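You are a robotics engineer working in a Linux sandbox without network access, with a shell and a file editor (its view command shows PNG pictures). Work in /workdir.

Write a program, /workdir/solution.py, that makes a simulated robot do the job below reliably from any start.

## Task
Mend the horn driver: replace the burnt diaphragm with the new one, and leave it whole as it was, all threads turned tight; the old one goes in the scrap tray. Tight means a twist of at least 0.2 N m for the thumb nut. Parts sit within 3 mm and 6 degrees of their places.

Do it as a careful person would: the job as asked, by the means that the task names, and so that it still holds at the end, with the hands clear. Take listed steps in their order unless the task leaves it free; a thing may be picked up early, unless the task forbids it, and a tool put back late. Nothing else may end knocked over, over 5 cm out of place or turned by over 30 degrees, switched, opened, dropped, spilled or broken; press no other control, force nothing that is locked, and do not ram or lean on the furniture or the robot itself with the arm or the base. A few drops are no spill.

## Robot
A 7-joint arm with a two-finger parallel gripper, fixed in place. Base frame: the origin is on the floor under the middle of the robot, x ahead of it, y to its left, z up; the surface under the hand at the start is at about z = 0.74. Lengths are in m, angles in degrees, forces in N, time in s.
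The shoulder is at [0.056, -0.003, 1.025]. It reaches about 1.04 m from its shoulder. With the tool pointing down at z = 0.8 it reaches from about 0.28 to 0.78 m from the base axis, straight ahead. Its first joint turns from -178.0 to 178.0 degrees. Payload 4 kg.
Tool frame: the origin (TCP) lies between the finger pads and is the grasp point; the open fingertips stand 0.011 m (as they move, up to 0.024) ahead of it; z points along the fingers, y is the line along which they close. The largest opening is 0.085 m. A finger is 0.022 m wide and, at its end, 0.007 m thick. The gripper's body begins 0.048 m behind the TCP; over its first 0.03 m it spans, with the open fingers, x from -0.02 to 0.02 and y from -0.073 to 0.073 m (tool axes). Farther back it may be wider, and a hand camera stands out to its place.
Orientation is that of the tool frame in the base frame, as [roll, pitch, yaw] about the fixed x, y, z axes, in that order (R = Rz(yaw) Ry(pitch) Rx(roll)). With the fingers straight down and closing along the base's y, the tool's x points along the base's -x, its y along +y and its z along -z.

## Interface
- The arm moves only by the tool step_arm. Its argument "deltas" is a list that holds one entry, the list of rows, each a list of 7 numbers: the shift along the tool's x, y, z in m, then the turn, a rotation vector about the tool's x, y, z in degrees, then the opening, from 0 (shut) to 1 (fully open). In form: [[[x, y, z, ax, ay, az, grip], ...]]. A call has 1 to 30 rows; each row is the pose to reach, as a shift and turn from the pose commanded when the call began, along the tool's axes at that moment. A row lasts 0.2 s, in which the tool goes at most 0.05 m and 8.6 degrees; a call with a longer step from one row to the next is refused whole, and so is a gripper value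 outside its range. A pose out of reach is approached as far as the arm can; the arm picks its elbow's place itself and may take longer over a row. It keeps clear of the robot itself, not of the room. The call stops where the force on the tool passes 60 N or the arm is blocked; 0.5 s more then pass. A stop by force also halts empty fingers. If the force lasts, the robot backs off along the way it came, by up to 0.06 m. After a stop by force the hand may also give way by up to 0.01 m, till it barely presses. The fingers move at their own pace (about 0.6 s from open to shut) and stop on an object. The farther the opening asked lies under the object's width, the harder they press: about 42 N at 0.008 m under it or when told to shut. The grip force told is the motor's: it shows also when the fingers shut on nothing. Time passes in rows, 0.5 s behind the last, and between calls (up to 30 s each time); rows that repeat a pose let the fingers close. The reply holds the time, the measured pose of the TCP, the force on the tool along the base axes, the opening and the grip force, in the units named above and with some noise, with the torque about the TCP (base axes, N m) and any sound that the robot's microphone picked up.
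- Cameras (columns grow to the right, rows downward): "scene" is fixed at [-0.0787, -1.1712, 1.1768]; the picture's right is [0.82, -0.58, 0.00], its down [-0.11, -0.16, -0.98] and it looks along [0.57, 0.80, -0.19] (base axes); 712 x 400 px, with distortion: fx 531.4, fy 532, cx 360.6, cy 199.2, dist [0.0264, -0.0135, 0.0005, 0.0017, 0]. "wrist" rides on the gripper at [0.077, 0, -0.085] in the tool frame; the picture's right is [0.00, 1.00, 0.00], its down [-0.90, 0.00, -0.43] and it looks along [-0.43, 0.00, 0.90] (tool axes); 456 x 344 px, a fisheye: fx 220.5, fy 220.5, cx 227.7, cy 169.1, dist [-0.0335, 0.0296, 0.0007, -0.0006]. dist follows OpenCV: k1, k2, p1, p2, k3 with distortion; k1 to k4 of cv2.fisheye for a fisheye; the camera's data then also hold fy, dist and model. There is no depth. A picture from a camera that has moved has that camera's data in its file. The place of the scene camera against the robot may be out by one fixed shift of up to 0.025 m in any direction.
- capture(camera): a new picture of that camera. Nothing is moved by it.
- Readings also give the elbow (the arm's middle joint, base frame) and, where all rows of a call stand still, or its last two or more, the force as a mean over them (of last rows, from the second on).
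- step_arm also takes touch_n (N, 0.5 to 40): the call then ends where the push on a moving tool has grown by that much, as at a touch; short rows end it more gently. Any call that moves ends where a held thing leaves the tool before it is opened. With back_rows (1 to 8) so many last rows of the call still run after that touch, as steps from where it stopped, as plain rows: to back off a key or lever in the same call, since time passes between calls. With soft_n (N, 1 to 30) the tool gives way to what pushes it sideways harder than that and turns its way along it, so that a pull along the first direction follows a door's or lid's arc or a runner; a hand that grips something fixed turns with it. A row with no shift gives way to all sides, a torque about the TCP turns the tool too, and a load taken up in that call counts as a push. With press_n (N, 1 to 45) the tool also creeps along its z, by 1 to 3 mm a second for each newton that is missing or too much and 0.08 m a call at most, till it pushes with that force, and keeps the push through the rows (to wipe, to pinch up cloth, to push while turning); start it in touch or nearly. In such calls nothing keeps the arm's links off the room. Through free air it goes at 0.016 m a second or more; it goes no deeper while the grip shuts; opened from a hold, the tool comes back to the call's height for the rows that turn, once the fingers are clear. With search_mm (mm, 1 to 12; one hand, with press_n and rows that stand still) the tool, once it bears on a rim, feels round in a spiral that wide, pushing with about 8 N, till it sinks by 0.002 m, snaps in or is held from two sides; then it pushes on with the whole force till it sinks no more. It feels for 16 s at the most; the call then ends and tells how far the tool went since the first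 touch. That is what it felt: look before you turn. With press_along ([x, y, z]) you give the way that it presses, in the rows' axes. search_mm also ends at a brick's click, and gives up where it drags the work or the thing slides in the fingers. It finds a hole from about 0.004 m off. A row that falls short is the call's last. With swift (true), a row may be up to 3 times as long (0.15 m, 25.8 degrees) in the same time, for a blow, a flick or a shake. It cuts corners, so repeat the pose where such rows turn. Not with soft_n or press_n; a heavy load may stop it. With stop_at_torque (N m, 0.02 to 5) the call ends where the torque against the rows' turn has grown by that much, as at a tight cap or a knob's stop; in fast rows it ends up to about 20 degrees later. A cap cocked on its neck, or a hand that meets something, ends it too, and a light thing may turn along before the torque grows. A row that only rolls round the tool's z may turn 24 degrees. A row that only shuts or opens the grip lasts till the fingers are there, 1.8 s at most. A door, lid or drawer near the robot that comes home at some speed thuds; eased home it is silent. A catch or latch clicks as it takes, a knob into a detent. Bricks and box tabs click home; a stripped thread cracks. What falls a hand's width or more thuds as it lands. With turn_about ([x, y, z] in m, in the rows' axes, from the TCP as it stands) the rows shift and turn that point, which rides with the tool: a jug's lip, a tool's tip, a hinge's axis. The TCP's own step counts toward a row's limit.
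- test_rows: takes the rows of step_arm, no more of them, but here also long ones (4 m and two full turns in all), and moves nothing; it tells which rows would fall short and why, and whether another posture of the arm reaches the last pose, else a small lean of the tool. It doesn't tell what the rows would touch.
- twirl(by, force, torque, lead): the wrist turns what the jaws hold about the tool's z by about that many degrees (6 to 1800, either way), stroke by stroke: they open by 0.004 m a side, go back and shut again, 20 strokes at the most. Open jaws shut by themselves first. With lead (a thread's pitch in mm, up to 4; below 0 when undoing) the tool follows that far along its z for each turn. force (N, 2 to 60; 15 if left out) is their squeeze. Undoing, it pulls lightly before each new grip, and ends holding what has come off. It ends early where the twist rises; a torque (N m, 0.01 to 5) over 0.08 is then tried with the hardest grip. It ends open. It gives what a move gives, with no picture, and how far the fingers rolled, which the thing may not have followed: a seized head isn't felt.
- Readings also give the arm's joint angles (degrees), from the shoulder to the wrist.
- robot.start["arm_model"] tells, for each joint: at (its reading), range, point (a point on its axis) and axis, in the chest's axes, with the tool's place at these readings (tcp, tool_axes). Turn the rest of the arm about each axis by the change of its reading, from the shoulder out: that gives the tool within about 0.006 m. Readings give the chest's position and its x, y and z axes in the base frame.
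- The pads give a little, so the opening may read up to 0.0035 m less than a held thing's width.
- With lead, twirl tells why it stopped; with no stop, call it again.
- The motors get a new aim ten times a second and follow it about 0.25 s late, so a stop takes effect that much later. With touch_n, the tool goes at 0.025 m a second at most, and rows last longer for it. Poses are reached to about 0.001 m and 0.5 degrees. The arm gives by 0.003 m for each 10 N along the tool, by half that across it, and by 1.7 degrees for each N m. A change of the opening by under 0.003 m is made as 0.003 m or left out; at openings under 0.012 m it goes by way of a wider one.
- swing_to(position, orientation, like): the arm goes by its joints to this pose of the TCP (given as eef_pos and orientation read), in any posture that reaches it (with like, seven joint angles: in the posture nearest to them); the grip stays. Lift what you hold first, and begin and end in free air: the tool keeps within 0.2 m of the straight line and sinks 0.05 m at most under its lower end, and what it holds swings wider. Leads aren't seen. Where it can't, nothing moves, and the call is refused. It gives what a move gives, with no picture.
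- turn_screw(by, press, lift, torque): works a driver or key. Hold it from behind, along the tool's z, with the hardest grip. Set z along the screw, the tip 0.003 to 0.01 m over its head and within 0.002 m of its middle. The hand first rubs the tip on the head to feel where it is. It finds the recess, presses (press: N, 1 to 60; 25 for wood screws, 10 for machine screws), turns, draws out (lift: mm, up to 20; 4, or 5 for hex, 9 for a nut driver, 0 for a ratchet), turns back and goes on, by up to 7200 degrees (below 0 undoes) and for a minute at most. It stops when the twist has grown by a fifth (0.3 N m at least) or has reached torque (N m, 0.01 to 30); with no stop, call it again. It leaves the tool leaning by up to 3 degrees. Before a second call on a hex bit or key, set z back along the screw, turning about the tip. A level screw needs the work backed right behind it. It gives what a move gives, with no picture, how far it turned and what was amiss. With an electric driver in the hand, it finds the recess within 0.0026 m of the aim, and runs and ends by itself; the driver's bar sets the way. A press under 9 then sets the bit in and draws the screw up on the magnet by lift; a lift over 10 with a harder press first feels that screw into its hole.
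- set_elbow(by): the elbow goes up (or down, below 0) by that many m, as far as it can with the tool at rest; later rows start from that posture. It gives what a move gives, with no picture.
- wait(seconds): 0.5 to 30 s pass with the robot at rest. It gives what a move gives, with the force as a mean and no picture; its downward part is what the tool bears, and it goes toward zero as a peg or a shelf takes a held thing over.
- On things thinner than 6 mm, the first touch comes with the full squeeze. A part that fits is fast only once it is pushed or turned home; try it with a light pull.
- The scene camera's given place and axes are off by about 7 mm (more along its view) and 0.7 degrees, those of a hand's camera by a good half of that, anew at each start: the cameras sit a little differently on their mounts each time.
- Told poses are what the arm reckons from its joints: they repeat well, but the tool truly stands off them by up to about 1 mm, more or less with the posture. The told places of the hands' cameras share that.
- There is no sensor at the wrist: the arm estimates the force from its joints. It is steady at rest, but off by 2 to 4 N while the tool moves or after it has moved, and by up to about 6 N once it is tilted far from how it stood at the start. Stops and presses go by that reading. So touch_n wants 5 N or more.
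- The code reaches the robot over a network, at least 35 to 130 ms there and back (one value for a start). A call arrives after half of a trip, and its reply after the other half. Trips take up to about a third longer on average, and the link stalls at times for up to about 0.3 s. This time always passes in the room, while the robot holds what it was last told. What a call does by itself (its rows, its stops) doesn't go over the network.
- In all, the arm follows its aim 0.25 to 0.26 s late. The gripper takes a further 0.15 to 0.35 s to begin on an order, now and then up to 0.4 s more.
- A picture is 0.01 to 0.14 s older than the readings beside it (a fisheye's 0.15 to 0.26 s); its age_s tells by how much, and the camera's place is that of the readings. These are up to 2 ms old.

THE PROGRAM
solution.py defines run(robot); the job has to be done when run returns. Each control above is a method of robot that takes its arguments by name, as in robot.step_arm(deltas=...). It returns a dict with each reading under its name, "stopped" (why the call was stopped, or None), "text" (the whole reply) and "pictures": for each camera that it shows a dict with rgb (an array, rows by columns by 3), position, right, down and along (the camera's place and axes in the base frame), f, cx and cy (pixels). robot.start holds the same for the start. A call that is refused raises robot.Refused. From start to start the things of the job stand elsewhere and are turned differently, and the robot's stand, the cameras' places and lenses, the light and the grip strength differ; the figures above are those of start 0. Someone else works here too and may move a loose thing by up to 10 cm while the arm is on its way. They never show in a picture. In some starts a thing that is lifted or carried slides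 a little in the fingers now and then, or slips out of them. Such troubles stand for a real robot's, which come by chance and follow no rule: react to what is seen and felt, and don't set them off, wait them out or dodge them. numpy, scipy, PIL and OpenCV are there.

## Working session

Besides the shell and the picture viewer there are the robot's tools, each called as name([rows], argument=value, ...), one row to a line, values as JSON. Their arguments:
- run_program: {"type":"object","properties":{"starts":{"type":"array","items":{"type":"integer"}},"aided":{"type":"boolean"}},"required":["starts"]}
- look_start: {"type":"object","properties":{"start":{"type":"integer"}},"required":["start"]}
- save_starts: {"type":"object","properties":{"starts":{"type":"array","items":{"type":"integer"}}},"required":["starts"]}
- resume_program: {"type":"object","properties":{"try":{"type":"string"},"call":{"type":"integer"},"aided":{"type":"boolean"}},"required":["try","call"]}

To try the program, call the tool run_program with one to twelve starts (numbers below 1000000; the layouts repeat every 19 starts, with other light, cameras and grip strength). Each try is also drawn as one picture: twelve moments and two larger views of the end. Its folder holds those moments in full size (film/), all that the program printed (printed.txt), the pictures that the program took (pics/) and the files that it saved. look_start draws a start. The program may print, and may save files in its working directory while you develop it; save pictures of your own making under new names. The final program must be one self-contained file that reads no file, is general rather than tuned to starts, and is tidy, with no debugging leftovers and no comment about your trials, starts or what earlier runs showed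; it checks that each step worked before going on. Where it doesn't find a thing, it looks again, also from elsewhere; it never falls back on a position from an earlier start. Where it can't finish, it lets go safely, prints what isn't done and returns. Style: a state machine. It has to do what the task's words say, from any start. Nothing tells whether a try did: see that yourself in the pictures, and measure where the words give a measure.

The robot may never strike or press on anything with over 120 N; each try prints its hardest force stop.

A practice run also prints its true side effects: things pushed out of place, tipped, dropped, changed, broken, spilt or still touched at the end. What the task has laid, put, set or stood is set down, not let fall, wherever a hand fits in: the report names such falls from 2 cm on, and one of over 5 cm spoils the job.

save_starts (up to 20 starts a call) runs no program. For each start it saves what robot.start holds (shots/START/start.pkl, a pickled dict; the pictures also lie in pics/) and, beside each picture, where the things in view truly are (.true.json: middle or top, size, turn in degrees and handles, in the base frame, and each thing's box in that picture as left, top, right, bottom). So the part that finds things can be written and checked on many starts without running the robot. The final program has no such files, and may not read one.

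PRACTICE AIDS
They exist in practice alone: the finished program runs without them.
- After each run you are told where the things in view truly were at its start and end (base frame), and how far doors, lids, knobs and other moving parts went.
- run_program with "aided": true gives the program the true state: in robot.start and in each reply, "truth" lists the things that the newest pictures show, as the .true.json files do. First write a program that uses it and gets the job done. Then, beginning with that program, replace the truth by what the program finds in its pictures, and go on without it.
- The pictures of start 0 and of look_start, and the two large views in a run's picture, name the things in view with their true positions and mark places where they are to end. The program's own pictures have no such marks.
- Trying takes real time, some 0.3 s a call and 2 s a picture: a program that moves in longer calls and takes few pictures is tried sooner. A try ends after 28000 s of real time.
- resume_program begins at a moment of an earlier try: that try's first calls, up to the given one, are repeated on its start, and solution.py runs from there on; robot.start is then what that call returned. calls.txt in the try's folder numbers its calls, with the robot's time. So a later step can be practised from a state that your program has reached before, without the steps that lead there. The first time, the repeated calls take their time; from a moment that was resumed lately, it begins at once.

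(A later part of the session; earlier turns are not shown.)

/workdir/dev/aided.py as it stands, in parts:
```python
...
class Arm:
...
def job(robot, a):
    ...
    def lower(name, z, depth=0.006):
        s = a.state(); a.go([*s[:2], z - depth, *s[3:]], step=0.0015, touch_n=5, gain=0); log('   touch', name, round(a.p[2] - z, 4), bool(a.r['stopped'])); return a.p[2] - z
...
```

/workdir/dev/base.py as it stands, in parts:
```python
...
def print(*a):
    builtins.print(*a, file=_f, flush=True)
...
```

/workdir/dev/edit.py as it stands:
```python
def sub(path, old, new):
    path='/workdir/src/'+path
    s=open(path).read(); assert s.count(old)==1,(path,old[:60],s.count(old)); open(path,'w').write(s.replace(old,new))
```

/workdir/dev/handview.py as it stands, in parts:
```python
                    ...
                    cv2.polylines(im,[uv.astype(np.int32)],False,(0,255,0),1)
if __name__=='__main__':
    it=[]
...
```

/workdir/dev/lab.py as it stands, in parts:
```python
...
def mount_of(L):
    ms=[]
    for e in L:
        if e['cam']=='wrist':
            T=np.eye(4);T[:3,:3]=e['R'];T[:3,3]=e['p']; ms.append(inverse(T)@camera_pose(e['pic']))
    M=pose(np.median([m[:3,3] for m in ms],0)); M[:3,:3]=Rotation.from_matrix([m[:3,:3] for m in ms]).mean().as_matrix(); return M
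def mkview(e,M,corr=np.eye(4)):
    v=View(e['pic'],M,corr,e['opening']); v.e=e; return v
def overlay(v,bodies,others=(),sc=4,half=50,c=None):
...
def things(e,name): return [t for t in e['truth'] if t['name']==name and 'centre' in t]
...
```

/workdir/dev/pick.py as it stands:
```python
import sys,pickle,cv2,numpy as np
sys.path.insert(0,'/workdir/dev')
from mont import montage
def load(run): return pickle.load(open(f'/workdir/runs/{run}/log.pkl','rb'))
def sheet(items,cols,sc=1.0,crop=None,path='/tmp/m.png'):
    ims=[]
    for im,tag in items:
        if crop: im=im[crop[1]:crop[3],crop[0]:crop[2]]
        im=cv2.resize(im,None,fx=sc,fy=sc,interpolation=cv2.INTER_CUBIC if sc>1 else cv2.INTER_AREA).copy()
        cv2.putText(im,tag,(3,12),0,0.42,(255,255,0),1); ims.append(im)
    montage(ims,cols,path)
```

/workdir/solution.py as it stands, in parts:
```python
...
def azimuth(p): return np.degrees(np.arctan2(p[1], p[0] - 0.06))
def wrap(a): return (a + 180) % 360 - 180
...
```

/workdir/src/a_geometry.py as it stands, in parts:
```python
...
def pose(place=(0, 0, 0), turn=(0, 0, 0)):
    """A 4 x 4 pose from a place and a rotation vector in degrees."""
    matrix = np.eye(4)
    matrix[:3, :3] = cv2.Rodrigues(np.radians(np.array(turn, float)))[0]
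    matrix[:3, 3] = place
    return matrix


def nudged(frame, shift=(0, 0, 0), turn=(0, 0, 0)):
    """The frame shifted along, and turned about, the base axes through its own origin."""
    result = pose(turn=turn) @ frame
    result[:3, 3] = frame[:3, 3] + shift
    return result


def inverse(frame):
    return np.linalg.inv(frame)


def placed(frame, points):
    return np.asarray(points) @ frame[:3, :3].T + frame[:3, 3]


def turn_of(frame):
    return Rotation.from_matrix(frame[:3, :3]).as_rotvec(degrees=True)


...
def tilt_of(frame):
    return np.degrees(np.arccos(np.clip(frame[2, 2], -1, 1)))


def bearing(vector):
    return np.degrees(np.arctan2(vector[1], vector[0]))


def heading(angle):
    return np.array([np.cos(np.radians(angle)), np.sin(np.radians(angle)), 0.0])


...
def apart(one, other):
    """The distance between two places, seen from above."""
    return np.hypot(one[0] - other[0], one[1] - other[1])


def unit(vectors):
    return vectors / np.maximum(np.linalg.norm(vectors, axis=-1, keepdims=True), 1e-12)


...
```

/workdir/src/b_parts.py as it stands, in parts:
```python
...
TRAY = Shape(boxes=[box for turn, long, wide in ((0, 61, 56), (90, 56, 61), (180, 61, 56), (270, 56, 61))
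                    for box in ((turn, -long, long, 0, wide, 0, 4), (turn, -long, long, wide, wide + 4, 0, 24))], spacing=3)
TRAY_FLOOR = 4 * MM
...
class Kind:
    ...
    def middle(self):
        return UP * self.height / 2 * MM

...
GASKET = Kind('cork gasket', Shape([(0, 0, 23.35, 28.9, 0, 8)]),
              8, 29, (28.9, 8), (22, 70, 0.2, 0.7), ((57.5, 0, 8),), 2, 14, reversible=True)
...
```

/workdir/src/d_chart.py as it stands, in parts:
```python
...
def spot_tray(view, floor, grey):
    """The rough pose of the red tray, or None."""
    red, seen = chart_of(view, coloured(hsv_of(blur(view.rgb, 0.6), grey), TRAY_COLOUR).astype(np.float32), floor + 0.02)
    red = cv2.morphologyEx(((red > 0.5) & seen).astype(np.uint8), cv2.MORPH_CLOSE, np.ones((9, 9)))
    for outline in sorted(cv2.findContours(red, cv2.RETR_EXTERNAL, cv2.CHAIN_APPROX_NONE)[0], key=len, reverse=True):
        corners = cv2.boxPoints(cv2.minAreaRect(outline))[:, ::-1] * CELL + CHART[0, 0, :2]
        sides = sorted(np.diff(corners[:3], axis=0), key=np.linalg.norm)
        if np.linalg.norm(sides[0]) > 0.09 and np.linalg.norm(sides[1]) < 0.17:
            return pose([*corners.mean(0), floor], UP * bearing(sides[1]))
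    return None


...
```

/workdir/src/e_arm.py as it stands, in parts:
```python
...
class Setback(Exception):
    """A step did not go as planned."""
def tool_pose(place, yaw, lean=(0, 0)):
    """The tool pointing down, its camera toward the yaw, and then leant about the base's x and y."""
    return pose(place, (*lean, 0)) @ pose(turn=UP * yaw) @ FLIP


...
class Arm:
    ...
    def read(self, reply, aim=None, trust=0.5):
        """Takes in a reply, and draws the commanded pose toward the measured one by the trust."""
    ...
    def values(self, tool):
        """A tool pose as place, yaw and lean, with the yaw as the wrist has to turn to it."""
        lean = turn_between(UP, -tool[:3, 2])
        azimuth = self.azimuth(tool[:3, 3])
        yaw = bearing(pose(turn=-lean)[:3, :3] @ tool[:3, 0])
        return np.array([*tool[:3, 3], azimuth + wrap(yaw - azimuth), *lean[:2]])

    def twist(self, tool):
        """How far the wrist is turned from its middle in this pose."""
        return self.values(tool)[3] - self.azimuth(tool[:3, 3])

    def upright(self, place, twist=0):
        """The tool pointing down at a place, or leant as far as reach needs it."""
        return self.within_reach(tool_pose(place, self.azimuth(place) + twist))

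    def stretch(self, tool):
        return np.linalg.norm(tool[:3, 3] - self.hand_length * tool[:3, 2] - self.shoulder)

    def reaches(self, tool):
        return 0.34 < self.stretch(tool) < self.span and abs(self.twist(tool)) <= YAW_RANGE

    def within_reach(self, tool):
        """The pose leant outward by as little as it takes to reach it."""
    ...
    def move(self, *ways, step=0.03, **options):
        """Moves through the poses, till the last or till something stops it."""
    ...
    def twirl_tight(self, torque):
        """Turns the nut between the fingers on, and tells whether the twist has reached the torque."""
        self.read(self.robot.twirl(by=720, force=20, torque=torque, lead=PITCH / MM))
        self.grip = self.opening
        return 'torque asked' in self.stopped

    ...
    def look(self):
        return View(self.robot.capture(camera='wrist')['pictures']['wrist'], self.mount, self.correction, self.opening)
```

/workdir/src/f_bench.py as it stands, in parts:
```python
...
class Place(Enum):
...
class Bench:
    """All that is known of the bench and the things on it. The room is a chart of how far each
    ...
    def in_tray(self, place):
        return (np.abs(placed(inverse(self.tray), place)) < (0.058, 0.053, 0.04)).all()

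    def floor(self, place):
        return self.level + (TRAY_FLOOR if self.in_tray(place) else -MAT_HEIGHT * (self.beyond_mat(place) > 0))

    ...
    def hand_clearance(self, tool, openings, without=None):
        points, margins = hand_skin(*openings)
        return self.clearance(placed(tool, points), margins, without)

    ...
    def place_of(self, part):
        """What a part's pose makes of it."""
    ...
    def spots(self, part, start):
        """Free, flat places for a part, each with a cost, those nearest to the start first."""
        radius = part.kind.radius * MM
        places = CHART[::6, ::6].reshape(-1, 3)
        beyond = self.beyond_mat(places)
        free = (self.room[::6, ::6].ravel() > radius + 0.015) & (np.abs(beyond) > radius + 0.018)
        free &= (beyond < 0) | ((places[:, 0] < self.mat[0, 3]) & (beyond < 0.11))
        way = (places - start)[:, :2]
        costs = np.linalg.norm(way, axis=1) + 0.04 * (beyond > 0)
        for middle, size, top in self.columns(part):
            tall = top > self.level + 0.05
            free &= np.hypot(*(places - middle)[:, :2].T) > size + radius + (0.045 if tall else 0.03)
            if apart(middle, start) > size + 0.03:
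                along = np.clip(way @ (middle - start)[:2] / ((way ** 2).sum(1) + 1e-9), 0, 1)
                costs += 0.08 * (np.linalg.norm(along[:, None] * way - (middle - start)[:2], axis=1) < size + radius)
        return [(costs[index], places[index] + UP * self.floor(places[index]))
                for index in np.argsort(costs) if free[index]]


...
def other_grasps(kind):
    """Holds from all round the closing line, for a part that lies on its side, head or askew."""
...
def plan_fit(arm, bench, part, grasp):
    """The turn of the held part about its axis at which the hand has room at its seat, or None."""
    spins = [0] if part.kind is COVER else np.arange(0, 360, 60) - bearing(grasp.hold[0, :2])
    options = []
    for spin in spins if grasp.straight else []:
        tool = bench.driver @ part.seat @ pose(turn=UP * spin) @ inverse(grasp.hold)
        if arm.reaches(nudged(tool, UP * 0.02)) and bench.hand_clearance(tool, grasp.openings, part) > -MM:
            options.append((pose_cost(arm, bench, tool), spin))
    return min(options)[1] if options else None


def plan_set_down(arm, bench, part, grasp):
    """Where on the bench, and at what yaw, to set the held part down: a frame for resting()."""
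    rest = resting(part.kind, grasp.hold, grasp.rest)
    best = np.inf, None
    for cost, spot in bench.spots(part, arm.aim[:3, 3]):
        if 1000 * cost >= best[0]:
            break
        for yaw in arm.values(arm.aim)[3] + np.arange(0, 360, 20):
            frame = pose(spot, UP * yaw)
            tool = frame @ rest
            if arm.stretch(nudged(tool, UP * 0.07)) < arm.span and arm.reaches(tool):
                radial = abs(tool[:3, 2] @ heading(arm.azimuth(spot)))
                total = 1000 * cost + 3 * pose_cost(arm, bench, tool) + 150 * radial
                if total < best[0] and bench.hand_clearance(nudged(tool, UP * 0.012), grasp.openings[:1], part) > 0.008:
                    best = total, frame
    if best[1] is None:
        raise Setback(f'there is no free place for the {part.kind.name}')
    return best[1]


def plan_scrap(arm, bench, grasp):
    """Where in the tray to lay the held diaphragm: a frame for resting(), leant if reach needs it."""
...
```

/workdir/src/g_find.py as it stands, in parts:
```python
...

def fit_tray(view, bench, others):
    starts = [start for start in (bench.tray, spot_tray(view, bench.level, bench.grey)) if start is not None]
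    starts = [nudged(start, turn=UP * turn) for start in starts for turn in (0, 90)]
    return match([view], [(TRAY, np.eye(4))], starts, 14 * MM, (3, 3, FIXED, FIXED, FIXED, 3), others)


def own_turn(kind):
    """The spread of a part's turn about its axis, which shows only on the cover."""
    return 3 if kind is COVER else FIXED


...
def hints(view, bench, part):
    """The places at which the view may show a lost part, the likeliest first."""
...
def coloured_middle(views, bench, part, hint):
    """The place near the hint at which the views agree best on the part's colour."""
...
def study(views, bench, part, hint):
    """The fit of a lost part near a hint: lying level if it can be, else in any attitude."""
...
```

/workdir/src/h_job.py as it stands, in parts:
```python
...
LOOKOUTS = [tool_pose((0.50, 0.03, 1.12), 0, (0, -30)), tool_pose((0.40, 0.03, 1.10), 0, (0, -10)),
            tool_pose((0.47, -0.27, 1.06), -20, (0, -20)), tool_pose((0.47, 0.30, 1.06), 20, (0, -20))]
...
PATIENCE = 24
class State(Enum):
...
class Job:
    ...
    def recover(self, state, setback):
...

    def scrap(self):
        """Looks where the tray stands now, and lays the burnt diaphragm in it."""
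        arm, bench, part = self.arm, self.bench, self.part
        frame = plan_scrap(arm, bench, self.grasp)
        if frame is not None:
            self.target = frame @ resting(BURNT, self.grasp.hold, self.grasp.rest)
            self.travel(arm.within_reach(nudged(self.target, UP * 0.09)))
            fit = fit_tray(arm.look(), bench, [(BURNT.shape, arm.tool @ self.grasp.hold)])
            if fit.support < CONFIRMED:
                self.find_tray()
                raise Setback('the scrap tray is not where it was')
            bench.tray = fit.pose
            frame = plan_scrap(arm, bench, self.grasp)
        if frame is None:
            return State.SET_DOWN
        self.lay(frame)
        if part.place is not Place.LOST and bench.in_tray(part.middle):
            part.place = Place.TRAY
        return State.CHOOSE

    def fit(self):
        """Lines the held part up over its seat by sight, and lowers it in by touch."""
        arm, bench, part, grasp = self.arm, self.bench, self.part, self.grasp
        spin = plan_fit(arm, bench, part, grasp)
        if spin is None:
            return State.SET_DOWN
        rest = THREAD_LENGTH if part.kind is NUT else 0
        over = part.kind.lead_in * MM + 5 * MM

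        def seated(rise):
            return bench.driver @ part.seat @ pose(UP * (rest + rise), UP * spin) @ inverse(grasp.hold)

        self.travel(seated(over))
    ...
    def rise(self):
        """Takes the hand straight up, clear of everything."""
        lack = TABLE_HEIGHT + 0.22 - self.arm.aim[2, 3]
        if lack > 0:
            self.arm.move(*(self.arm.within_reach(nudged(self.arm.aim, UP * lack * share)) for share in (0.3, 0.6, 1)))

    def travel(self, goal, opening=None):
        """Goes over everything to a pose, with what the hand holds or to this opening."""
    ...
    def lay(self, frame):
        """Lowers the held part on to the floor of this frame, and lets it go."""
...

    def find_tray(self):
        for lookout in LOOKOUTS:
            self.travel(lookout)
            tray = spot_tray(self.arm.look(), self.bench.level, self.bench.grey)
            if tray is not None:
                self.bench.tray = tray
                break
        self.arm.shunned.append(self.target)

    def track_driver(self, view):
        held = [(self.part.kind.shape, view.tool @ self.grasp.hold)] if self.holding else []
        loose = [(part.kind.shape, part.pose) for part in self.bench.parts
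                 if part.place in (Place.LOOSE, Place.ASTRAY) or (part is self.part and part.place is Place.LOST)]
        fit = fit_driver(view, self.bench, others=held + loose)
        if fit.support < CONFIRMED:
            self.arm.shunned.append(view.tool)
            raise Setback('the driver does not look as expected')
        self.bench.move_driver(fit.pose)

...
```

```bash
cd /workdir; python - <<'E'
import sys; sys.path.insert(0,'dev')
from edit import sub
sub('b_parts.py',"wide, wide + 4, 0, 24))], spacing=3)","wide, wide + 4, 0, 24))], edged=False)")
s=open('src/g_find.py').read(); i=s.index('def fit_tray'); j=s.index('def own_turn'); open('src/g_find.py','w').write(s[:i]+s[j:])
sub('d_chart.py',"np.linalg.norm(sides[0]) > 0.09 and np.linalg.norm(sides[1]) < 0.17","np.linalg.norm(sides[0]) > 0.11 and np.linalg.norm(sides[1]) < 0.16")
s=open('src/h_job.py').read(); i=s.index('    def scrap(self)'); j=s.index('    def fit(self)')
s=s[:i]+'''    def scrap(self):
        """Looks where the tray stands now, and lays the burnt diaphragm in it."""
        arm, bench, part = self.arm, self.bench, self.part
        before = bench.tray
        for lookout in (arm.upright(before[:3, 3] + UP * 0.125), *LOOKOUTS):
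            self.travel(lookout)
            tray = spot_tray(arm.look(), bench.level, bench.grey)
            if tray is not None:
                bench.tray = tray
                break
        else:
            self.patience -= PATIENCE // 2
            raise Setback('the scrap tray is not to be found')
        if apart(before[:3, 3], tray[:3, 3]) > 0.02:
            return State.CHOOSE
        frame = plan_scrap(arm, bench, self.grasp)
        if frame is None:
            return State.SET_DOWN
        self.lay(frame)
        if bench.in_tray(part.middle):
            part.place = Place.TRAY
        return State.CHOOSE

'''+s[j:]
i=s.index('    def find_tray(self)'); j=s.index('    def track_driver'); s=s[:i]+s[j:]
open('src/h_job.py','w').write(s)
E
cd dev; cat > u4.py <<'E'
from lab import *
CAL=pickle.load(open('/tmp/cal2.pkl','rb')); ims=[]
def tmid(t): return np.array(t['centre'])
for s in (19,33,37,20):
    L=load(f'013_start{s}'); M=mount_of(L); C,D,mat,tray,room,grey=CAL[s]; b=Bench(D,mat,tray,room,grey)
    i=[i for i,e in enumerate(L) if e['tag'].startswith('lost high')][0]; name=L[i]['tag'][10:]
    V=[mkview(e,M,C) for e in L[i:i+3]]
    if name=='thumb nut': part=b.nuts[0]; t=[t for t in things(L[i+2],name) if t['foot_top_z'][0]<.8][0]
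    else:
        part=b.stack[GASKET]; t=things(L[i+2],name)[0]
        for p in b.parts: p.place=Place.LOST
    part.place=Place.LOST; part.pose=pose(L[i-2]['p'])
    t0=time.time(); H=hints(V[0],b,part); t1=time.time()
    print(s,t,'hints',((H[:3,:2]-tmid(t)[:2])*1e3).round().tolist(),len(H))
    for h in H[:2]:
        t1=time.time(); m=coloured_middle(V,b,part,h); f=study(V,b,part,h); print('   mid',(m-tmid(t))*1e3,'fit %.2f'%f.support,(placed(f.pose,part.kind.middle)-tmid(t))*1e3,'tilt %.0f'%tilt_of(f.pose),'t %.1f'%(time.time()-t1))
        if h is not None and len(ims)<12 and apart(h,H[0])<1e-6: ims+=[(overlay(v,[(part.kind.shape,f.pose)],(),4,40),str(s)) for v in V]
sheet(ims,6,.8)
E
python u4.py
```

```text
19 {'name': 'thumb nut', 'centre': [0.528, -0.31, 0.762], 'size': [0.026, 0.025, 0.028], 'yaw': 150.0, 'tilt': 180, 'foot_top_z': [0.748, 0.776]} hints [[4.0, 0.0], [50.0, 538.0], [288.0, 468.0]] 15
   mid [ 1.  0. -6.] fit 0.63 [-0.09  0.73  0.  ] tilt 180 t 0.9
   mid [ 53. 544.   2.] fit 0.56 [ 49.18 549.75   4.9 ] tilt 151 t 1.7
33 {'name': 'thumb nut', 'centre': [0.606, -0.059, 0.759], 'size': [0.026, 0.025, 0.028], 'yaw': 131.0, 'tilt': 71, 'foot_top_z': [0.739, 0.779]} hints [[12.0, 1.0], [108.0, 169.0], [218.0, 243.0]] 14
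   mid [ 3.  1. -3.] fit 0.75 [-0.49  0.41 -0.23] tilt 71 t 4.0
   mid [ 96. 127. 101.] fit 0.57 [ 93.9  119.43 106.  ] tilt 0 t 0.6
37 {'name': 'thumb nut', 'centre': [0.561, 0.25, 0.762], 'size': [0.026, 0.025, 0.028], 'yaw': -23.0, 'tilt': 180, 'foot_top_z': [0.748, 0.776]} hints [[1.0, 4.0], [85.0, -56.0], [9.0, -152.0]] 9
   mid [ 4.  1. -6.] fit 0.66 [-0.54 -0.37  0.  ] tilt 180 t 0.7
   mid [ 73. -41.  94.] fit 0.55 [ 71.54 -43.53  97.1 ] tilt 7 t 3.9
20 {'name': 'cork gasket', 'centre': [0.513, -0.278, 0.752], 'size': [0.058, 0.057, 0.008], 'yaw': 114.0, 'tilt': 0, 'foot_top_z': [0.748, 0.756]} hints [[1.0, -2.0], [61.0, 330.0], [63.0, 258.0]] 8
   mid [ 1. -2. -8.] fit 0.79 [0.   0.06 0.  ] tilt 0 t 0.4
   mid [ 61. 336.  -4.] fit 0.00 [ 61. 336.   0.] tilt 0 t 0.5
```

View /tmp/m.png

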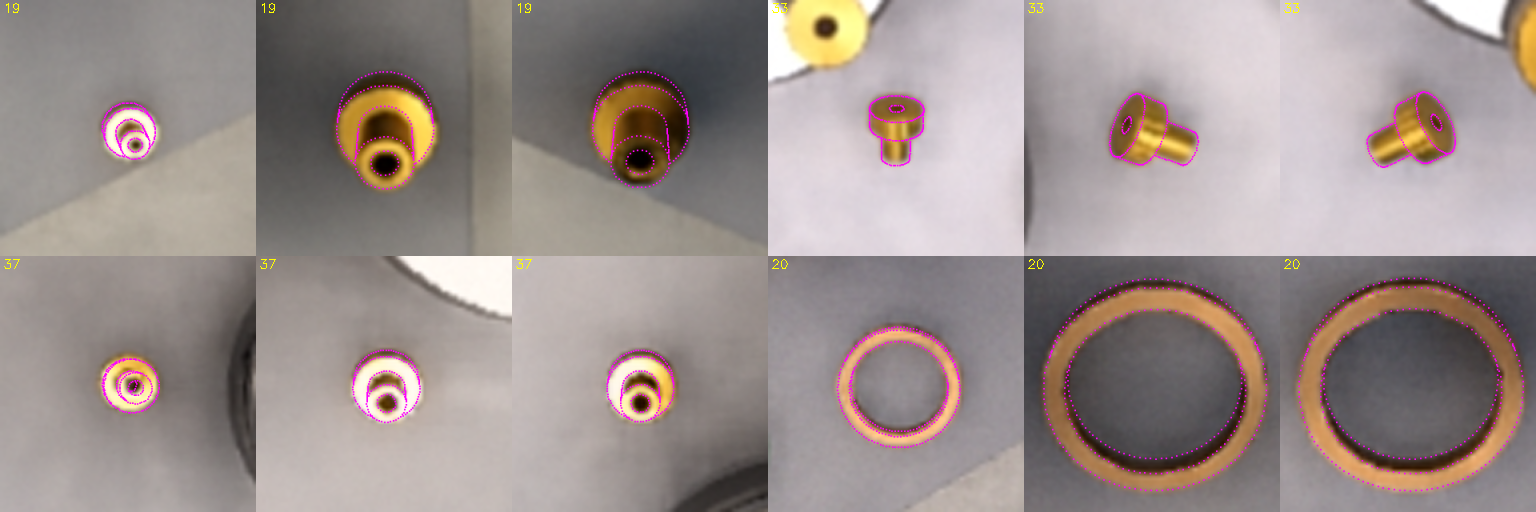

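```bash
cd /workdir/dev; cat > stub.py <<'E'
from lab import *
import json,glob
class Stub:
    def __init__(s,n): s.start=pickle.load(open(f'/workdir/shots/{n}/start.pkl','rb'))
def layout(n):
    ts=[]
    for f in glob.glob(f'/workdir/shots/{n}/pics/*.true.json'):
        d=json.load(open(f)); ts+=d if isinstance(d,list) else d['things']
    g=lambda name,key='centre':next((t for t in ts if t['name']==name and key in t),None)
    m=g('driver magnet'); D=pose([*m['centre'][:2],.804],UP*(m['yaw']+90))
    tr=g('scrap tray','top'); T=pose([*tr['top'][:2],.748],UP*tr['yaw'])
    return ts,D,T,g('grey bench mat'),g('new diaphragm')
E
python - <<'E'
from stub import *
for n in range(19):
    ts,D,T,mat,nd=layout(n); print(n,D[:2,3],T[:2,3],mat and (mat['centre'],mat['yaw']),nd and nd['centre'])
for s in (19,20,21,23,24,25,27,29,33,35,36,37):
    L=load(f'013_start{s}'); print(s%19,[(t['name'],t.get('centre',t.get('top')),t['size'],t['yaw']) for t in L[0]['truth'] if t['name'] not in[k.name for k in SEAT_HEIGHTS]+['driver magnet','scrap tray']] if s in(19,23) else things(L[0],'grey bench mat')[0]['centre'])
E
```

```text
0 [0.61 0.  ] [ 0.71 -0.33] None [0.53, -0.19, 0.76]
1 [ 0.57 -0.03] [ 0.67 -0.33] None [0.54, -0.18, 0.76]
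2 [0.62 0.16] [ 0.7 -0.2] None [0.559, -0.053, 0.76]
3 [0.67 0.12] [ 0.67 -0.28] None [0.561, -0.117, 0.76]
4 [0.67 0.19] [ 0.75 -0.27] None [0.559, -0.099, 0.76]
5 [0.65 0.04] [ 0.67 -0.28] ([0.615, 0.04, 0.744], -90.0) [0.462, -0.146, 0.76]
6 [0.64 0.07] [ 0.67 -0.28] None [0.448, -0.112, 0.759]
7 [0.57 0.15] [ 0.71 -0.25] ([0.648, 0.066, 0.744], -88.0) [0.503, -0.121, 0.76]
8 [0.5  0.24] [ 0.65 -0.17] None [0.461, -0.006, 0.76]
9 [0.62 0.12] [ 0.66 -0.23] None [0.533, -0.045, 0.76]
10 [0.58 0.26] [ 0.64 -0.17] ([0.585, 0.154, 0.744], -89.0) [0.454, -0.025, 0.76]
11 [0.62 0.1 ] [ 0.67 -0.28] None [0.565, -0.138, 0.76]
12 [0.63 0.03] [ 0.67 -0.38] ([0.615, -0.06, 0.744], -90.0) [0.496, -0.245, 0.76]
13 [0.58 0.2 ] [ 0.67 -0.18] None [0.557, -0.043, 0.76]
14 [0.71 0.  ] [ 0.69 -0.34] None [0.573, -0.154, 0.76]
15 [0.61 0.12] [ 0.66 -0.32] None [0.466, -0.18, 0.76]
16 [0.64 0.09] [ 0.67 -0.28] ([0.615, 0.04, 0.744], -90.0) [0.448, -0.095, 0.759]
17 [0.59 0.05] [ 0.71 -0.33] ([0.665, -0.01, 0.744], -90.0) [0.5, -0.143, 0.759]
18 [0.62 0.15] [ 0.65 -0.26] None [0.474, -0.125, 0.76]
0 [('grey bench mat', [0.665, -0.01, 0.744], [0.88, 0.32, 0.008], -90.0)]
1 [0.615, -0.01, 0.744]
2 [0.645, 0.118, 0.744]
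4 [('grey bench mat', [0.701, 0.05, 0.744], [0.88, 0.32, 0.008], -90.0)]
5 [0.615, 0.04, 0.744]
6 [0.615, 0.04, 0.744]
8 [0.582, 0.146, 0.744]
10 [0.585, 0.154, 0.744]
14 [0.635, -0.024, 0.744]
16 [0.615, 0.04, 0.744]
17 [0.665, -0.01, 0.744]
18 [0.598, 0.064, 0.744]
```

```bash
cd /workdir/dev; cat > dry.py <<'E'
from lab import *
import lab, types
CAL=pickle.load(open('/tmp/cal2.pkl','rb'))
class Refused(Exception): pass
class Fake:
    Refused=Refused
    def __init__(s,n):
        s.start=pickle.load(open(f'/workdir/shots/{n%19}/start.pkl','rb')); s.T=tool_pose((.5,0,1.0),0); s.g=.085; s.rows=0; s.job=None; s.calls=0; s.least=1
    def reply(s,stopped=None):
        j=s.job; w=j.grasp.width if j and j.grasp and s.g<j.grasp.width-.005 and s.g>0 else None
        return dict(eef_pos=s.T[:3,3].tolist(),orientation=Rotation.from_matrix(s.T[:3,:3]).as_euler('xyz',degrees=True).tolist(),opening=w or s.g,gripper_force=30 if w else 0,stopped=stopped)
    def step_arm(s,deltas,**k):
        prev=np.zeros(6); assert 1<=len(deltas[0])<=30,len(deltas[0]); s.calls+=1
        for r in deltas[0]:
            d=np.array(r[:6])-prev; prev=np.array(r[:6]); roll=abs(d[3])+abs(d[4])<1e-6
            assert np.linalg.norm(d[:3])<=.05 and np.linalg.norm(d[3:])<=(24 if roll else 8.6),d
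            T=s.T@pose(r[:3],r[3:6]); s.rows+=1
            if s.job.arm.stretch(T)>s.job.arm.span+.0015: print('   OUT OF REACH',s.job.arm.stretch(T))
            c=s.job.bench.hand_clearance(T,(round(r[6]*.085,3),),s.job.part) if s.rows%2 else 1
            if c<-.0012: print('   CLEAR %.4f'%c,s.job.state,s.job.part.kind.name)
        s.T=T; s.g=r[6]*.085; return s.reply()
    def twirl(s,**k): s.g=.038; s.job.part.pose=s.job.bench.driver@s.job.part.seat; return s.reply('torque asked')
def make(n):
    C,D,mat,tray,room,grey=CAL[n]; r=Fake(n); j=Job(r); r.job=j; j.arm.read(r.reply()); b=j.bench=Bench(D,mat.copy(),tray.copy(),room,grey)
    nd=things(load(f'013_start{n}')[0],'new diaphragm')[0]; p=b.stack[NEW]; p.pose=pose([*nd['centre'][:2],.748]); p.place=Place.BENCH
    cover,felt,ring,gasket,burnt,new=b.stack.values()
    j.steps=([(p,Place.BENCH) for p in (*b.nuts,cover,felt,ring,gasket)]+[(burnt,Place.TRAY)]+[(p,Place.SEAT) for p in (new,gasket,ring,felt,cover,*b.nuts)])
    j.arm.look=lambda:types.SimpleNamespace(tool=j.arm.tool)
    def touch(t,beyond=0): j.arm.move(t); return 0
    j.touch_down=touch
    lab.fit_lying=lambda v,b,p:Fit(1,p.pose); lab.fit_on_stud=lab.fit_lying; lab.fit_driver=lambda v,b,**k:Fit(1,b.driver)
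    lab.fit_held=lambda v,b,p,g,o:Fit(1,v.tool@g.hold); lab.spot_tray=lambda v,f,g:b.tray
    def search():
        p=j.part; t=tilt_of(p.pose)
        if p.kind is NUT and 60<t<110: p.pose=nudged(p.pose,turn=unit(np.cross(UP,p.pose[:3,2]))*(71-t)); p.pose[2,3]+=b.floor(p.middle)-placed(p.pose,NUT.skin)[:,2].min()
        elif t<65: p.pose=pose([*p.middle[:2],b.floor(p.middle)])
        p.place=b.place_of(p); j.rise(); return State.CHOOSE
    j.search=search
    return r,j
def go(r,j,verbose=True,until=None):
    j.state=State.CHOOSE
    while j.state is not State.DONE and not (until and until()):
        t0=time.time(); st=j.state
        try: j.state=getattr(j,st.name.lower())()
        except Setback as e: print('   SETBACK',st,e); j.state=j.recover(st,e)
        if verbose and st in(State.SET_DOWN,State.SCRAP,State.TAKE) or time.time()-t0>4: print('  ',st.name,j.part.kind.name,j.part.place.name,j.part.middle,'tilt %.0f'%tilt_of(j.part.pose),'tw %.0f lean'%j.arm.twist(j.target),j.arm.values(j.target)[4:].round(),'w',j.grasp.width,j.grasp.opening,'rest',j.grasp.rest,'%.1fs'%(time.time()-t0))
if __name__=='__main__':
    for n in eval(sys.argv[1]):
        r,j=make(n); t0=time.time(); spots=[]
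        ol=j.lay
        def lay(f): spots.append((j.part.kind.name[:4],*(f[:2,3]*1000).round().astype(int).tolist(),*([round(tilt_of(f))] if tilt_of(f)>.1 else []))); ol(f)
        j.lay=lay; go(r,j,False); print(n,j.bench.driver[:2,3],'rows',r.rows,'calls',r.calls,'cpu %.0f'%(time.time()-t0),spots)
E
time python dry.py "(19,20,23,24,25,27,29,33,35,36,37)" 2>&1 | cut -c1-260 | uniq -c | head -70
```

```text
      1 The driver is mended.
      1 19 [0.61 0.  ] rows 2170 calls 272 cpu 8 [('thum', 596, 140), ('thum', 584, -136), ('thum', 692, -136), ('back', 728, 176), ('felt', 776, 56), ('clam', 764, -100), ('cork', 644, -196), ('burn', 716, -329, 2)]
      1 The driver is mended.
      1 20 [ 0.57 -0.03] rows 2169 calls 272 cpu 8 [('thum', 524, 104), ('thum', 632, -184), ('thum', 728, -4), ('back', 656, 152), ('felt', 704, -148), ('clam', 524, -268), ('cork', 404, -64), ('burn', 664, -336)]
      1 The driver is mended.
      1 23 [0.67 0.19] rows 2189 calls 272 cpu 7 [('thum', 584, 296), ('thum', 584, 80), ('thum', 728, 68), ('back', 680, -40), ('felt', 620, 368), ('clam', 488, 152), ('cork', 488, 308), ('burn', 760, -271, 5)]
      1 The driver is mended.
      1 24 [0.65 0.04] rows 2150 calls 272 cpu 7 [('thum', 728, 176), ('thum', 524, 92), ('thum', 644, -100), ('back', 596, 224), ('felt', 524, -40), ('clam', 728, -112), ('cork', 572, -112), ('burn', 669, -273)]
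      1 The driver is mended.
      1 25 [0.64 0.07] rows 2166 calls 272 cpu 7 [('thum', 560, 188), ('thum', 512, 8), ('thum', 740, -40), ('back', 656, 296), ('felt', 584, -64), ('clam', 668, -76), ('cork', 584, -148), ('burn', 666, -272)]
      1 The driver is mended.
      1 27 [0.5  0.24] rows 2168 calls 270 cpu 6 [('thum', 632, 272), ('thum', 512, 104), ('thum', 572, 116), ('back', 656, 32), ('felt', 632, 176), ('clam', 656, 344), ('cork', 608, 428), ('burn', 652, -166)]
      1 The driver is mended.
      1 29 [0.58 0.26] rows 2181 calls 272 cpu 7 [('thum', 464, 344), ('thum', 500, 140), ('thum', 668, 152), ('back', 596, 56), ('felt', 476, 416), ('clam', 548, 488), ('cork', 380, 152), ('burn', 645, -161)]
      1 The driver is not mended: a step does not get done.
      1 Not done: the thumb nut in its seat.
      1 33 [0.71 0.  ] rows 2257 calls 359 cpu 10 [('thum', 656, 128), ('thum', 584, -40), ('thum', 740, -136), ('back', 692, 248), ('felt', 572, 32), ('clam', 668, -148), ('cork', 584, 116), ('burn', 687, -331), ('thum', 740, -136), ('thum', 740, -136), ('thum', 740,
      1 The driver is mended.
      1 35 [0.64 0.09] rows 2165 calls 273 cpu 6 [('thum', 704, 260), ('thum', 524, 152), ('thum', 644, -52), ('back', 584, 296), ('felt', 548, -16), ('clam', 728, -40), ('cork', 584, -100), ('burn', 667, -271)]
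      1 The driver is mended.
      1 36 [0.59 0.05] rows 2154 calls 272 cpu 5 [('thum', 548, 200), ('thum', 548, -76), ('thum', 764, 68), ('back', 680, -124), ('felt', 620, 224), ('clam', 764, -4), ('cork', 704, 200), ('burn', 714, -317, 0)]
      1 The driver is mended.
      1 37 [0.62 0.15] rows 2158 calls 272 cpu 6 [('thum', 548, 284), ('thum', 488, 152), ('thum', 692, 32), ('back', 584, -52), ('felt', 512, 56), ('clam', 620, 344), ('cork', 488, 332), ('burn', 656, -253)]
real	1m20.063s
user	1m19.445s
sys	0m0.387s
```

```bash
cd /workdir; grep -h "at nut\|pull\|shut thumb\|twirl" runs/012_start14/out.txt runs/013_start33/out.txt | cut -c1-220 | head -12; python - <<'E'
import sys; sys.path.insert(0,'dev')
from edit import sub
sub('f_bench.py',"costs = np.linalg.norm(way, axis=1) + 0.04 * (beyond > 0)","costs = np.linalg.norm(way, axis=1) + 0.04 * (beyond > 0) + np.maximum(places[:, 0] - self.mat[0, 3], 0)")
sub('f_bench.py',"if arm.reaches(nudged(tool, UP * 0.02)) and","if arm.reaches(tool) and")
sub('h_job.py',"            return bench.driver @ part.seat @ pose(UP * (rest + rise), UP * spin) @ inverse(grasp.hold)\n","            return arm.within_reach(bench.driver @ part.seat @ pose(UP * (rest + rise), UP * spin) @ inverse(grasp.hold))\n")
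E
cd dev; cat > dry2.py <<'E'
from dry import *
t0=time.time(); G=other_grasps(NUT); print(len(G),'%.1f'%(time.time()-t0),{r:sum(g.rest==r for g in G) for r in (0,85,-85,None)})
for n,xy,tilt,dirn in eval(sys.argv[1]):
    r,j=make(n); b=j.bench; p=b.nuts[0]
    if xy[0]<.2: xy=b.driver[:2,3]+xy
    T=pose([*xy,0],tilt*heading(dirn))@pose(-NUT.middle); T[2,3]+=b.floor(np.array([*xy,.75]))-placed(T,NUT.skin)[:,2].min(); p.pose=T; p.place=b.place_of(p)
    print(n,xy,tilt,dirn,p.place); go(r,j,True,lambda:p.place is Place.BENCH)
E
time python dry2.py "[(19,(.528,-.31),180,0),(33,(.606,-.059),71,40),(37,(.561,.25),180,0),(23,(.0,.095),180,0),(23,(.0,.1),71,0),(23,(-.1,.0),71,90),(23,(-.1,.0),71,-90),(23,(.80,.0),180,0),(23,(.75,.0),71,90),(23,(.42,.0),71,-90)]" 2>&1 | cut -c1-200 | uniq -c
```

```text
at nut call 13 real 79 t 25.0 [0.7686, -0.017, 0.8784] [180.0, -0.1, -161.3] F [-1.3, 2.3, 1.0] Tz 0.08 open 0.0454 0.1 j [2.9, 70.3, 33.9, 17.3, -31.8, 95.2, -154.7] 
pull call 28 real 549 t 115.0 [0.7693, -0.0174, 0.8877] [179.9, 0.1, 158.7] F [-0.9, 2.2, -1.5] Tz 0.12 open 0.0252 36.3 j [-4.5, 71.8, -31.3, 13.8, 29.8, 96.2, 156.0] 
      1 1840 1.7 {0: 440, 85: 264, -85: 252, None: 884}
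      1 19 (0.528, -0.31) 180 0 Place.ASTRAY
      1    TAKE thumb nut HAND [ 0.53 -0.31  0.77] tilt 180 tw 50 lean [-11.  34.] w 0.014 0.028 rest 85 0.0s
      1    SET_DOWN thumb nut LOST [ 0.55 -0.3   0.76] tilt 85 tw -93 lean [-50.  32.] w 0.014 0.028 rest 85 0.3s
      1    TAKE thumb nut HAND [ 0.55 -0.3   0.77] tilt 71 tw -89 lean [ 29. -19.] w 0.025 0.039 rest 0 0.0s
      1    SET_DOWN thumb nut BENCH [ 0.55 -0.32  0.76] tilt 0 tw -91 lean [-30.  19.] w 0.025 0.039 rest 0 0.1s
      1 33 (0.606, -0.059) 71 40 Place.ASTRAY
      1    LOCATE thumb nut ASTRAY [ 0.61 -0.06  0.76] tilt 71 tw -29 lean [ 27. -11.] w 0.025 0.032 rest 0 5.1s
      1    TAKE thumb nut HAND [ 0.61 -0.06  0.77] tilt 71 tw -29 lean [ 27. -11.] w 0.025 0.032 rest 0 0.0s
      1    SET_DOWN thumb nut BENCH [ 0.6  -0.08  0.76] tilt 0 tw 93 lean [60. -8.] w 0.025 0.032 rest 0 0.2s
      1 37 (0.561, 0.25) 180 0 Place.ASTRAY
      1    TAKE thumb nut HAND [0.56 0.25 0.77] tilt 180 tw 54 lean [-42.   6.] w 0.014 0.028 rest 85 0.0s
      1    SET_DOWN thumb nut LOST [0.55 0.28 0.76] tilt 85 tw -91 lean [-45. -28.] w 0.014 0.028 rest 85 0.3s
      1    LOCATE thumb nut ASTRAY [0.55 0.28 0.76] tilt 71 tw 101 lean [26.  3.] w 0.025 0.039 rest 0 9.6s
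      1    TAKE thumb nut HAND [0.55 0.28 0.77] tilt 71 tw 101 lean [26.  3.] w 0.025 0.039 rest 0 0.0s
      1    SET_DOWN thumb nut BENCH [0.55 0.28 0.76] tilt 0 tw 98 lean [-37. -31.] w 0.025 0.039 rest 0 0.1s
      1 23 [0.67 0.28] 180 0 Place.ASTRAY
      1    TAKE thumb nut HAND [0.67 0.28 0.77] tilt 180 tw 84 lean [-34. -13.] w 0.014 0.028 rest 85 0.0s
      1    SET_DOWN thumb nut LOST [0.62 0.36 0.76] tilt 85 tw -64 lean [-29. -51.] w 0.014 0.028 rest 85 0.8s
      1    TAKE thumb nut HAND [0.62 0.36 0.77] tilt 71 tw -61 lean [ 8. 15.] w 0.025 0.039 rest 0 0.0s
      1    SET_DOWN thumb nut BENCH [0.62 0.36 0.76] tilt 0 tw -63 lean [-27. -47.] w 0.025 0.039 rest 0 0.3s
      1 23 [0.67 0.29] 71 0 Place.ASTRAY
      1    LOCATE thumb nut ASTRAY [0.67 0.29 0.76] tilt 71 tw 63 lean [-13.  -0.] w 0.014 0.028 rest -85 17.9s
      1    TAKE thumb nut HAND [0.67 0.29 0.77] tilt 71 tw 63 lean [-13.  -0.] w 0.014 0.028 rest -85 0.0s
      1    SET_DOWN thumb nut LOST [0.62 0.36 0.76] tilt 85 tw 57 lean [ 1. -0.] w 0.014 0.028 rest -85 0.1s
      1    TAKE thumb nut HAND [0.62 0.36 0.77] tilt 71 tw 59 lean [29. -0.] w 0.025 0.039 rest 0 0.0s
      1    SET_DOWN thumb nut BENCH [0.61 0.34 0.76] tilt 0 tw 97 lean [-32. -27.] w 0.025 0.039 rest 0 0.2s
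      1 23 [0.57 0.19] 71 90 Place.ASTRAY
      1    LOCATE thumb nut ASTRAY [0.57 0.19 0.76] tilt 71 tw 159 lean [  0. -25.] w 0.025 0.039 rest -85 12.1s
      1    TAKE thumb nut HAND [0.57 0.19 0.77] tilt 71 tw 159 lean [  0. -25.] w 0.025 0.039 rest -85 0.0s
      1    SET_DOWN thumb nut LOST [0.51 0.18 0.75] tilt 85 tw 99 lean [-10.  -5.] w 0.025 0.039 rest -85 0.2s
      1    TAKE thumb nut HAND [0.51 0.18 0.76] tilt 71 tw 109 lean [31.  6.] w 0.025 0.039 rest 0 0.0s
      1    SET_DOWN thumb nut BENCH [0.51 0.16 0.75] tilt 0 tw 87 lean [-40. -13.] w 0.025 0.039 rest 0 0.1s
      1 23 [0.57 0.19] 71 -90 Place.ASTRAY
      1    TAKE thumb nut HAND [0.57 0.19 0.77] tilt 71 tw -21 lean [ -0. -29.] w 0.025 0.039 rest 0 0.0s
      1    SET_DOWN thumb nut BENCH [0.51 0.18 0.75] tilt 0 tw -100 lean [41.  7.] w 0.025 0.039 rest 0 0.3s
      1 23 (0.8, 0.0) 180 0 Place.ASTRAY
      1    TAKE thumb nut HAND [ 0.8  -0.    0.77] tilt 180 tw 6 lean [  6. -60.] w 0.014 0.028 rest -85 0.0s
      1    SET_DOWN thumb nut LOST [ 0.72 -0.02  0.76] tilt 85 tw -91 lean [35. -3.] w 0.014 0.028 rest -85 0.6s
      1    TAKE thumb nut HAND [ 0.72 -0.02  0.77] tilt 71 tw -95 lean [-29.   2.] w 0.025 0.039 rest 0 0.0s
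      1    SET_DOWN thumb nut BENCH [ 0.72 -0.    0.76] tilt 0 tw -93 lean [42. -3.] w 0.025 0.039 rest 0 0.1s
      1 23 (0.75, 0.0) 71 90 Place.ASTRAY
      1    TAKE thumb nut HAND [ 0.75 -0.    0.77] tilt 71 tw 0 lean [-0. -1.] w 0.025 0.039 rest 71.0 0.0s
      1    SET_DOWN thumb nut LOST [ 0.72 -0.    0.76] tilt 71 tw 0 lean [-0. -1.] w 0.025 0.039 rest 71.0 0.1s
      1    TAKE thumb nut HAND [ 0.72 -0.    0.77] tilt 71 tw 0 lean [-0. 11.] w 0.025 0.039 rest 0 0.0s
      1    SET_DOWN thumb nut BENCH [ 0.72 -0.    0.76] tilt 0 tw 81 lean [ 59. -10.] w 0.025 0.039 rest 0 0.3s
      1 23 (0.42, 0.0) 71 -90 Place.ASTRAY
      1    TAKE thumb nut HAND [ 0.42 -0.    0.76] tilt 71 tw 0 lean [-0. 19.] w 0.025 0.039 rest -85 0.0s
      1    SET_DOWN thumb nut LOST [ 0.49 -0.    0.75] tilt 85 tw 1 lean [-0.  5.] w 0.025 0.039 rest -85 0.6s
      1    TAKE thumb nut HAND [ 0.49 -0.    0.76] tilt 71 tw 1 lean [-0.  7.] w 0.025 0.039 rest -85 0.0s
      1    SET_DOWN thumb nut LOST [ 0.49 -0.    0.75] tilt 85 tw 122 lean [6. 3.] w 0.025 0.039 rest -85 0.4s
      1    TAKE thumb nut HAND [ 0.49 -0.    0.76] tilt 71 tw 123 lean [30. 17.] w 0.025 0.039 rest 0 0.0s
      1    SET_DOWN thumb nut BENCH [ 0.5  -0.02  0.75] tilt 0 tw 81 lean [-35.   6.] w 0.025 0.039 rest 0 0.2s
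real	1m10.325s
user	1m10.127s
sys	0m0.355s
```

```bash
cd /workdir; python - <<'E'
import sys; sys.path.insert(0,'dev')
from edit import sub
sub('f_bench.py',"radial = abs(tool[:3, 2] @ heading(arm.azimuth(spot)))","radial = abs(heading(yaw) @ heading(arm.azimuth(spot))) * (not grasp.straight)")
E
cat > dev/harness.py <<'E'


# ================= development harness (not part of the final program)
import pickle, time, traceback, random
_f = open('out.txt', 'w'); _T0 = time.time(); PICS = []; NOW = dict(truth=[], t=0, calls=0, tag='', reply=None)
np.set_printoptions(precision=1, suppress=True, linewidth=200)
def log(*a): print(*a, file=_f, flush=True)
def mm(x): return (np.array(x) * 1e3).round(1)
class Proxy:
    def __init__(s, robot): s.robot = robot; s.start = robot.start; s.Refused = robot.Refused
    def __getattr__(s, name):
        def call(**k):
            NOW['calls'] += 1
            try: r = getattr(s.robot, name)(**k)
            except s.Refused as e: log('    REFUSED', name, str(e)[:300]); raise
            if name == 'capture':
                NOW['truth'] = r.get('truth', [])
                if SAVE: PICS.append(dict(tag=NOW['tag'], cam=k['camera'], pic=r['pictures'][k['camera']], truth=NOW['truth'], opening=JOB.arm.opening, corr=JOB.arm.correction, mount=JOB.arm.mount, t=NOW['t'], driver=None if JOB.bench is None else JOB.bench.driver))
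            elif 'time_s' in r:
                NOW['t'] = r['time_s']; NOW['reply'] = r
                extra = {q: r[q] for q in r if q not in ('stopped', 'text', 'time_s', 'eef_pos', 'orientation', 'wrist_force', 'torque', 'opening', 'gripper_force', 'joint angles', 'elbow', "joints allow a turn about the tool's z of", 'chest position', 'chest axes', 'truth', 'pictures', 'arm_model', 'mean force') and not q.startswith('stopped in row')}
                if extra or (r['stopped'] and 'as much as was asked' not in r['stopped']): log('    >>', NOW['calls'], name, str(extra)[:400], r['stopped'], r['joint angles'])
            return r
        return call
def true_err(kind, frame):
    ts = [t for t in NOW['truth'] if t['name'] == kind.name and 'centre' in t]
    if not ts: return 'no truth'
    mid = placed(frame, kind.middle); t = min(ts, key=lambda t: np.linalg.norm(t['centre'] - mid)); c = np.array(t['centre'])
    if kind is COVER: c = c - 0.0153 * heading(t['yaw'] + 90)
    return f"err {mm(mid - c)} tilt {tilt_of(frame):.1f}/{t['tilt']}" + (f" yaw {wrap(bearing(frame[:, 0]) - t['yaw'] - 90, 120):.1f}" if kind is COVER else '')
def watch(name, tell):
    f = globals()[name]
    def g(*a, **k):
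        t0 = time.process_time(); r = f(*a, **k); dt = time.process_time() - t0
        log('   ', f'p{len(PICS) - 1}', name, tell(r, *a), f'cpu {dt:.0f}' if dt > 3 else ''); return r
    globals()[name] = g
def drv(fit):
    m = [t for t in NOW['truth'] if t['name'] == 'driver magnet' and 'centre' in t]
    return f'{fit.support:.2f} ' + (f"err {mm(fit.pose[:3, 3] - [*m[0]['centre'][:2], .804])} yaw {wrap(bearing(fit.pose[:, 0]) - m[0]['yaw'] - 90, 120):.1f}" if m else '')
watch('fit_lying', lambda r, v, b, p: f'{r.support:.2f} {true_err(p.kind, r.pose)}')
watch('fit_on_stud', lambda r, v, b, p: f'{r.support:.2f} {true_err(p.kind, r.pose)} rise {mm(r.pose[2, 3] - b.driver[2, 3] - .041)}')
watch('fit_held', lambda r, v, b, p, g, o: f'{r.support:.2f} {true_err(p.kind, r.pose)} hold {mm((inverse(v.tool) @ r.pose)[:3, 3])} open {mm(o)}')
watch('study', lambda r, v, b, p, h: f'{r.support:.2f} {true_err(p.kind, r.pose)} hint {mm(h[:2])}')
watch('fit_driver', lambda r, *a: drv(r))
watch('calibrate_camera', lambda r, *a: f'{drv(r[0])} corr {mm(r[1][:3, 3])} {turn_of(r[1])}')
watch('chart_bench', lambda b, *a: b and f"{drv(Fit(1, b.driver))} mat {mm(b.mat[:2, 3])} {bearing(b.mat[:, 0]):.0f} tray {mm(b.tray[:2, 3])} true {[(t.get('centre'), t['yaw']) for t in NOW['truth'] if t['name'] in ('grey bench mat', 'scrap tray') and 'centre' in t]}")
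def wrap_state(name):
    f = getattr(Job, name)
    def g(s):
        NOW['tag'] = name + (' ' + s.part.kind.name if s.part else ''); NOW['state'] = name
        if name != 'choose': log(f"{NOW['tag'].upper()} ({s.part.place.name if s.part else ''}) call {NOW['calls']} t {NOW['t']:.0f} real {time.time() - _T0:.0f}")
        hook(s, name)
        try: return f(s)
        except (Setback, s.robot.Refused) as e: log('  SETBACK', e, '| at', mm(s.arm.tool[:3, 3]), s.arm.values(s.arm.tool)[3:], NOW['reply']['joint angles'], s.arm.stopped[:90]); raise
    setattr(Job, name, g)
for _s in State:
    if _s is not State.DONE: wrap_state(_s.name.lower())
_touch = Job.touch_down
def touch_down(s, target, *a):
    r = _touch(s, target, *a); log('    touch', mm(r), 'lateral', mm(s.arm.tool[:2, 3] - target[:2, 3]), 'at', mm(target[:3, 3]), 'tw %.0f' % s.arm.twist(target), s.arm.values(target)[4:], NOW['reply']['joint angles']); return r
Job.touch_down = touch_down
_choose = Job.choose_grasp
def choose_grasp(s):
    t0 = time.process_time(); g, tool = _choose(s); log('    grasp w', mm(g.width), 'open', mm(g.opening), 'rest', g.rest, 'at', mm(tool[:3, 3]), 'tw %.0f' % s.arm.twist(tool), s.arm.values(tool)[4:], 'cpu %.0f' % (time.process_time() - t0)); return g, tool
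Job.choose_grasp = choose_grasp
def hook(job, name): pass
SAVE = True
def run(robot):
    global JOB, RNG
    RNG = random.Random(int(robot.start['pictures']['wrist']['rgb'].sum()))
    JOB = Job(Proxy(robot))
    try: JOB.run()
    except Exception: log(traceback.format_exc())
    finally:
        log('END', NOW['calls'], NOW['t'], round(time.time() - _T0), 'left', len(JOB.steps), JOB.trouble)
        pickle.dump(PICS, open('log.pkl', 'wb'))
E
cat > dev/x_quick.py <<'E'
def hook(job, name):
    if name == 'choose' and len(job.steps) == 16 and not NOW.get('cut'):
        NOW['cut'] = 1; b = job.bench; job.steps = [(b.stack[NEW], Place.HAND), (b.stack[NEW], Place.BENCH), (b.nuts[0], Place.BENCH), (b.nuts[0], Place.SEAT)]
E
cat > build.sh <<'E'
#!/bin/bash
# usage: build.sh final | build.sh [extra]
cd /workdir
if [ "$1" = final ]; then cat src/[a-h]_*.py > solution.py
else cat src/[a-h]_*.py dev/harness.py $(for x in "$@"; do echo dev/x_$x.py; done) > solution.py; fi
python -m py_compile solution.py && wc -l solution.py
E
chmod +x build.sh; ./build.sh quick
```

```text
1759 solution.py
```

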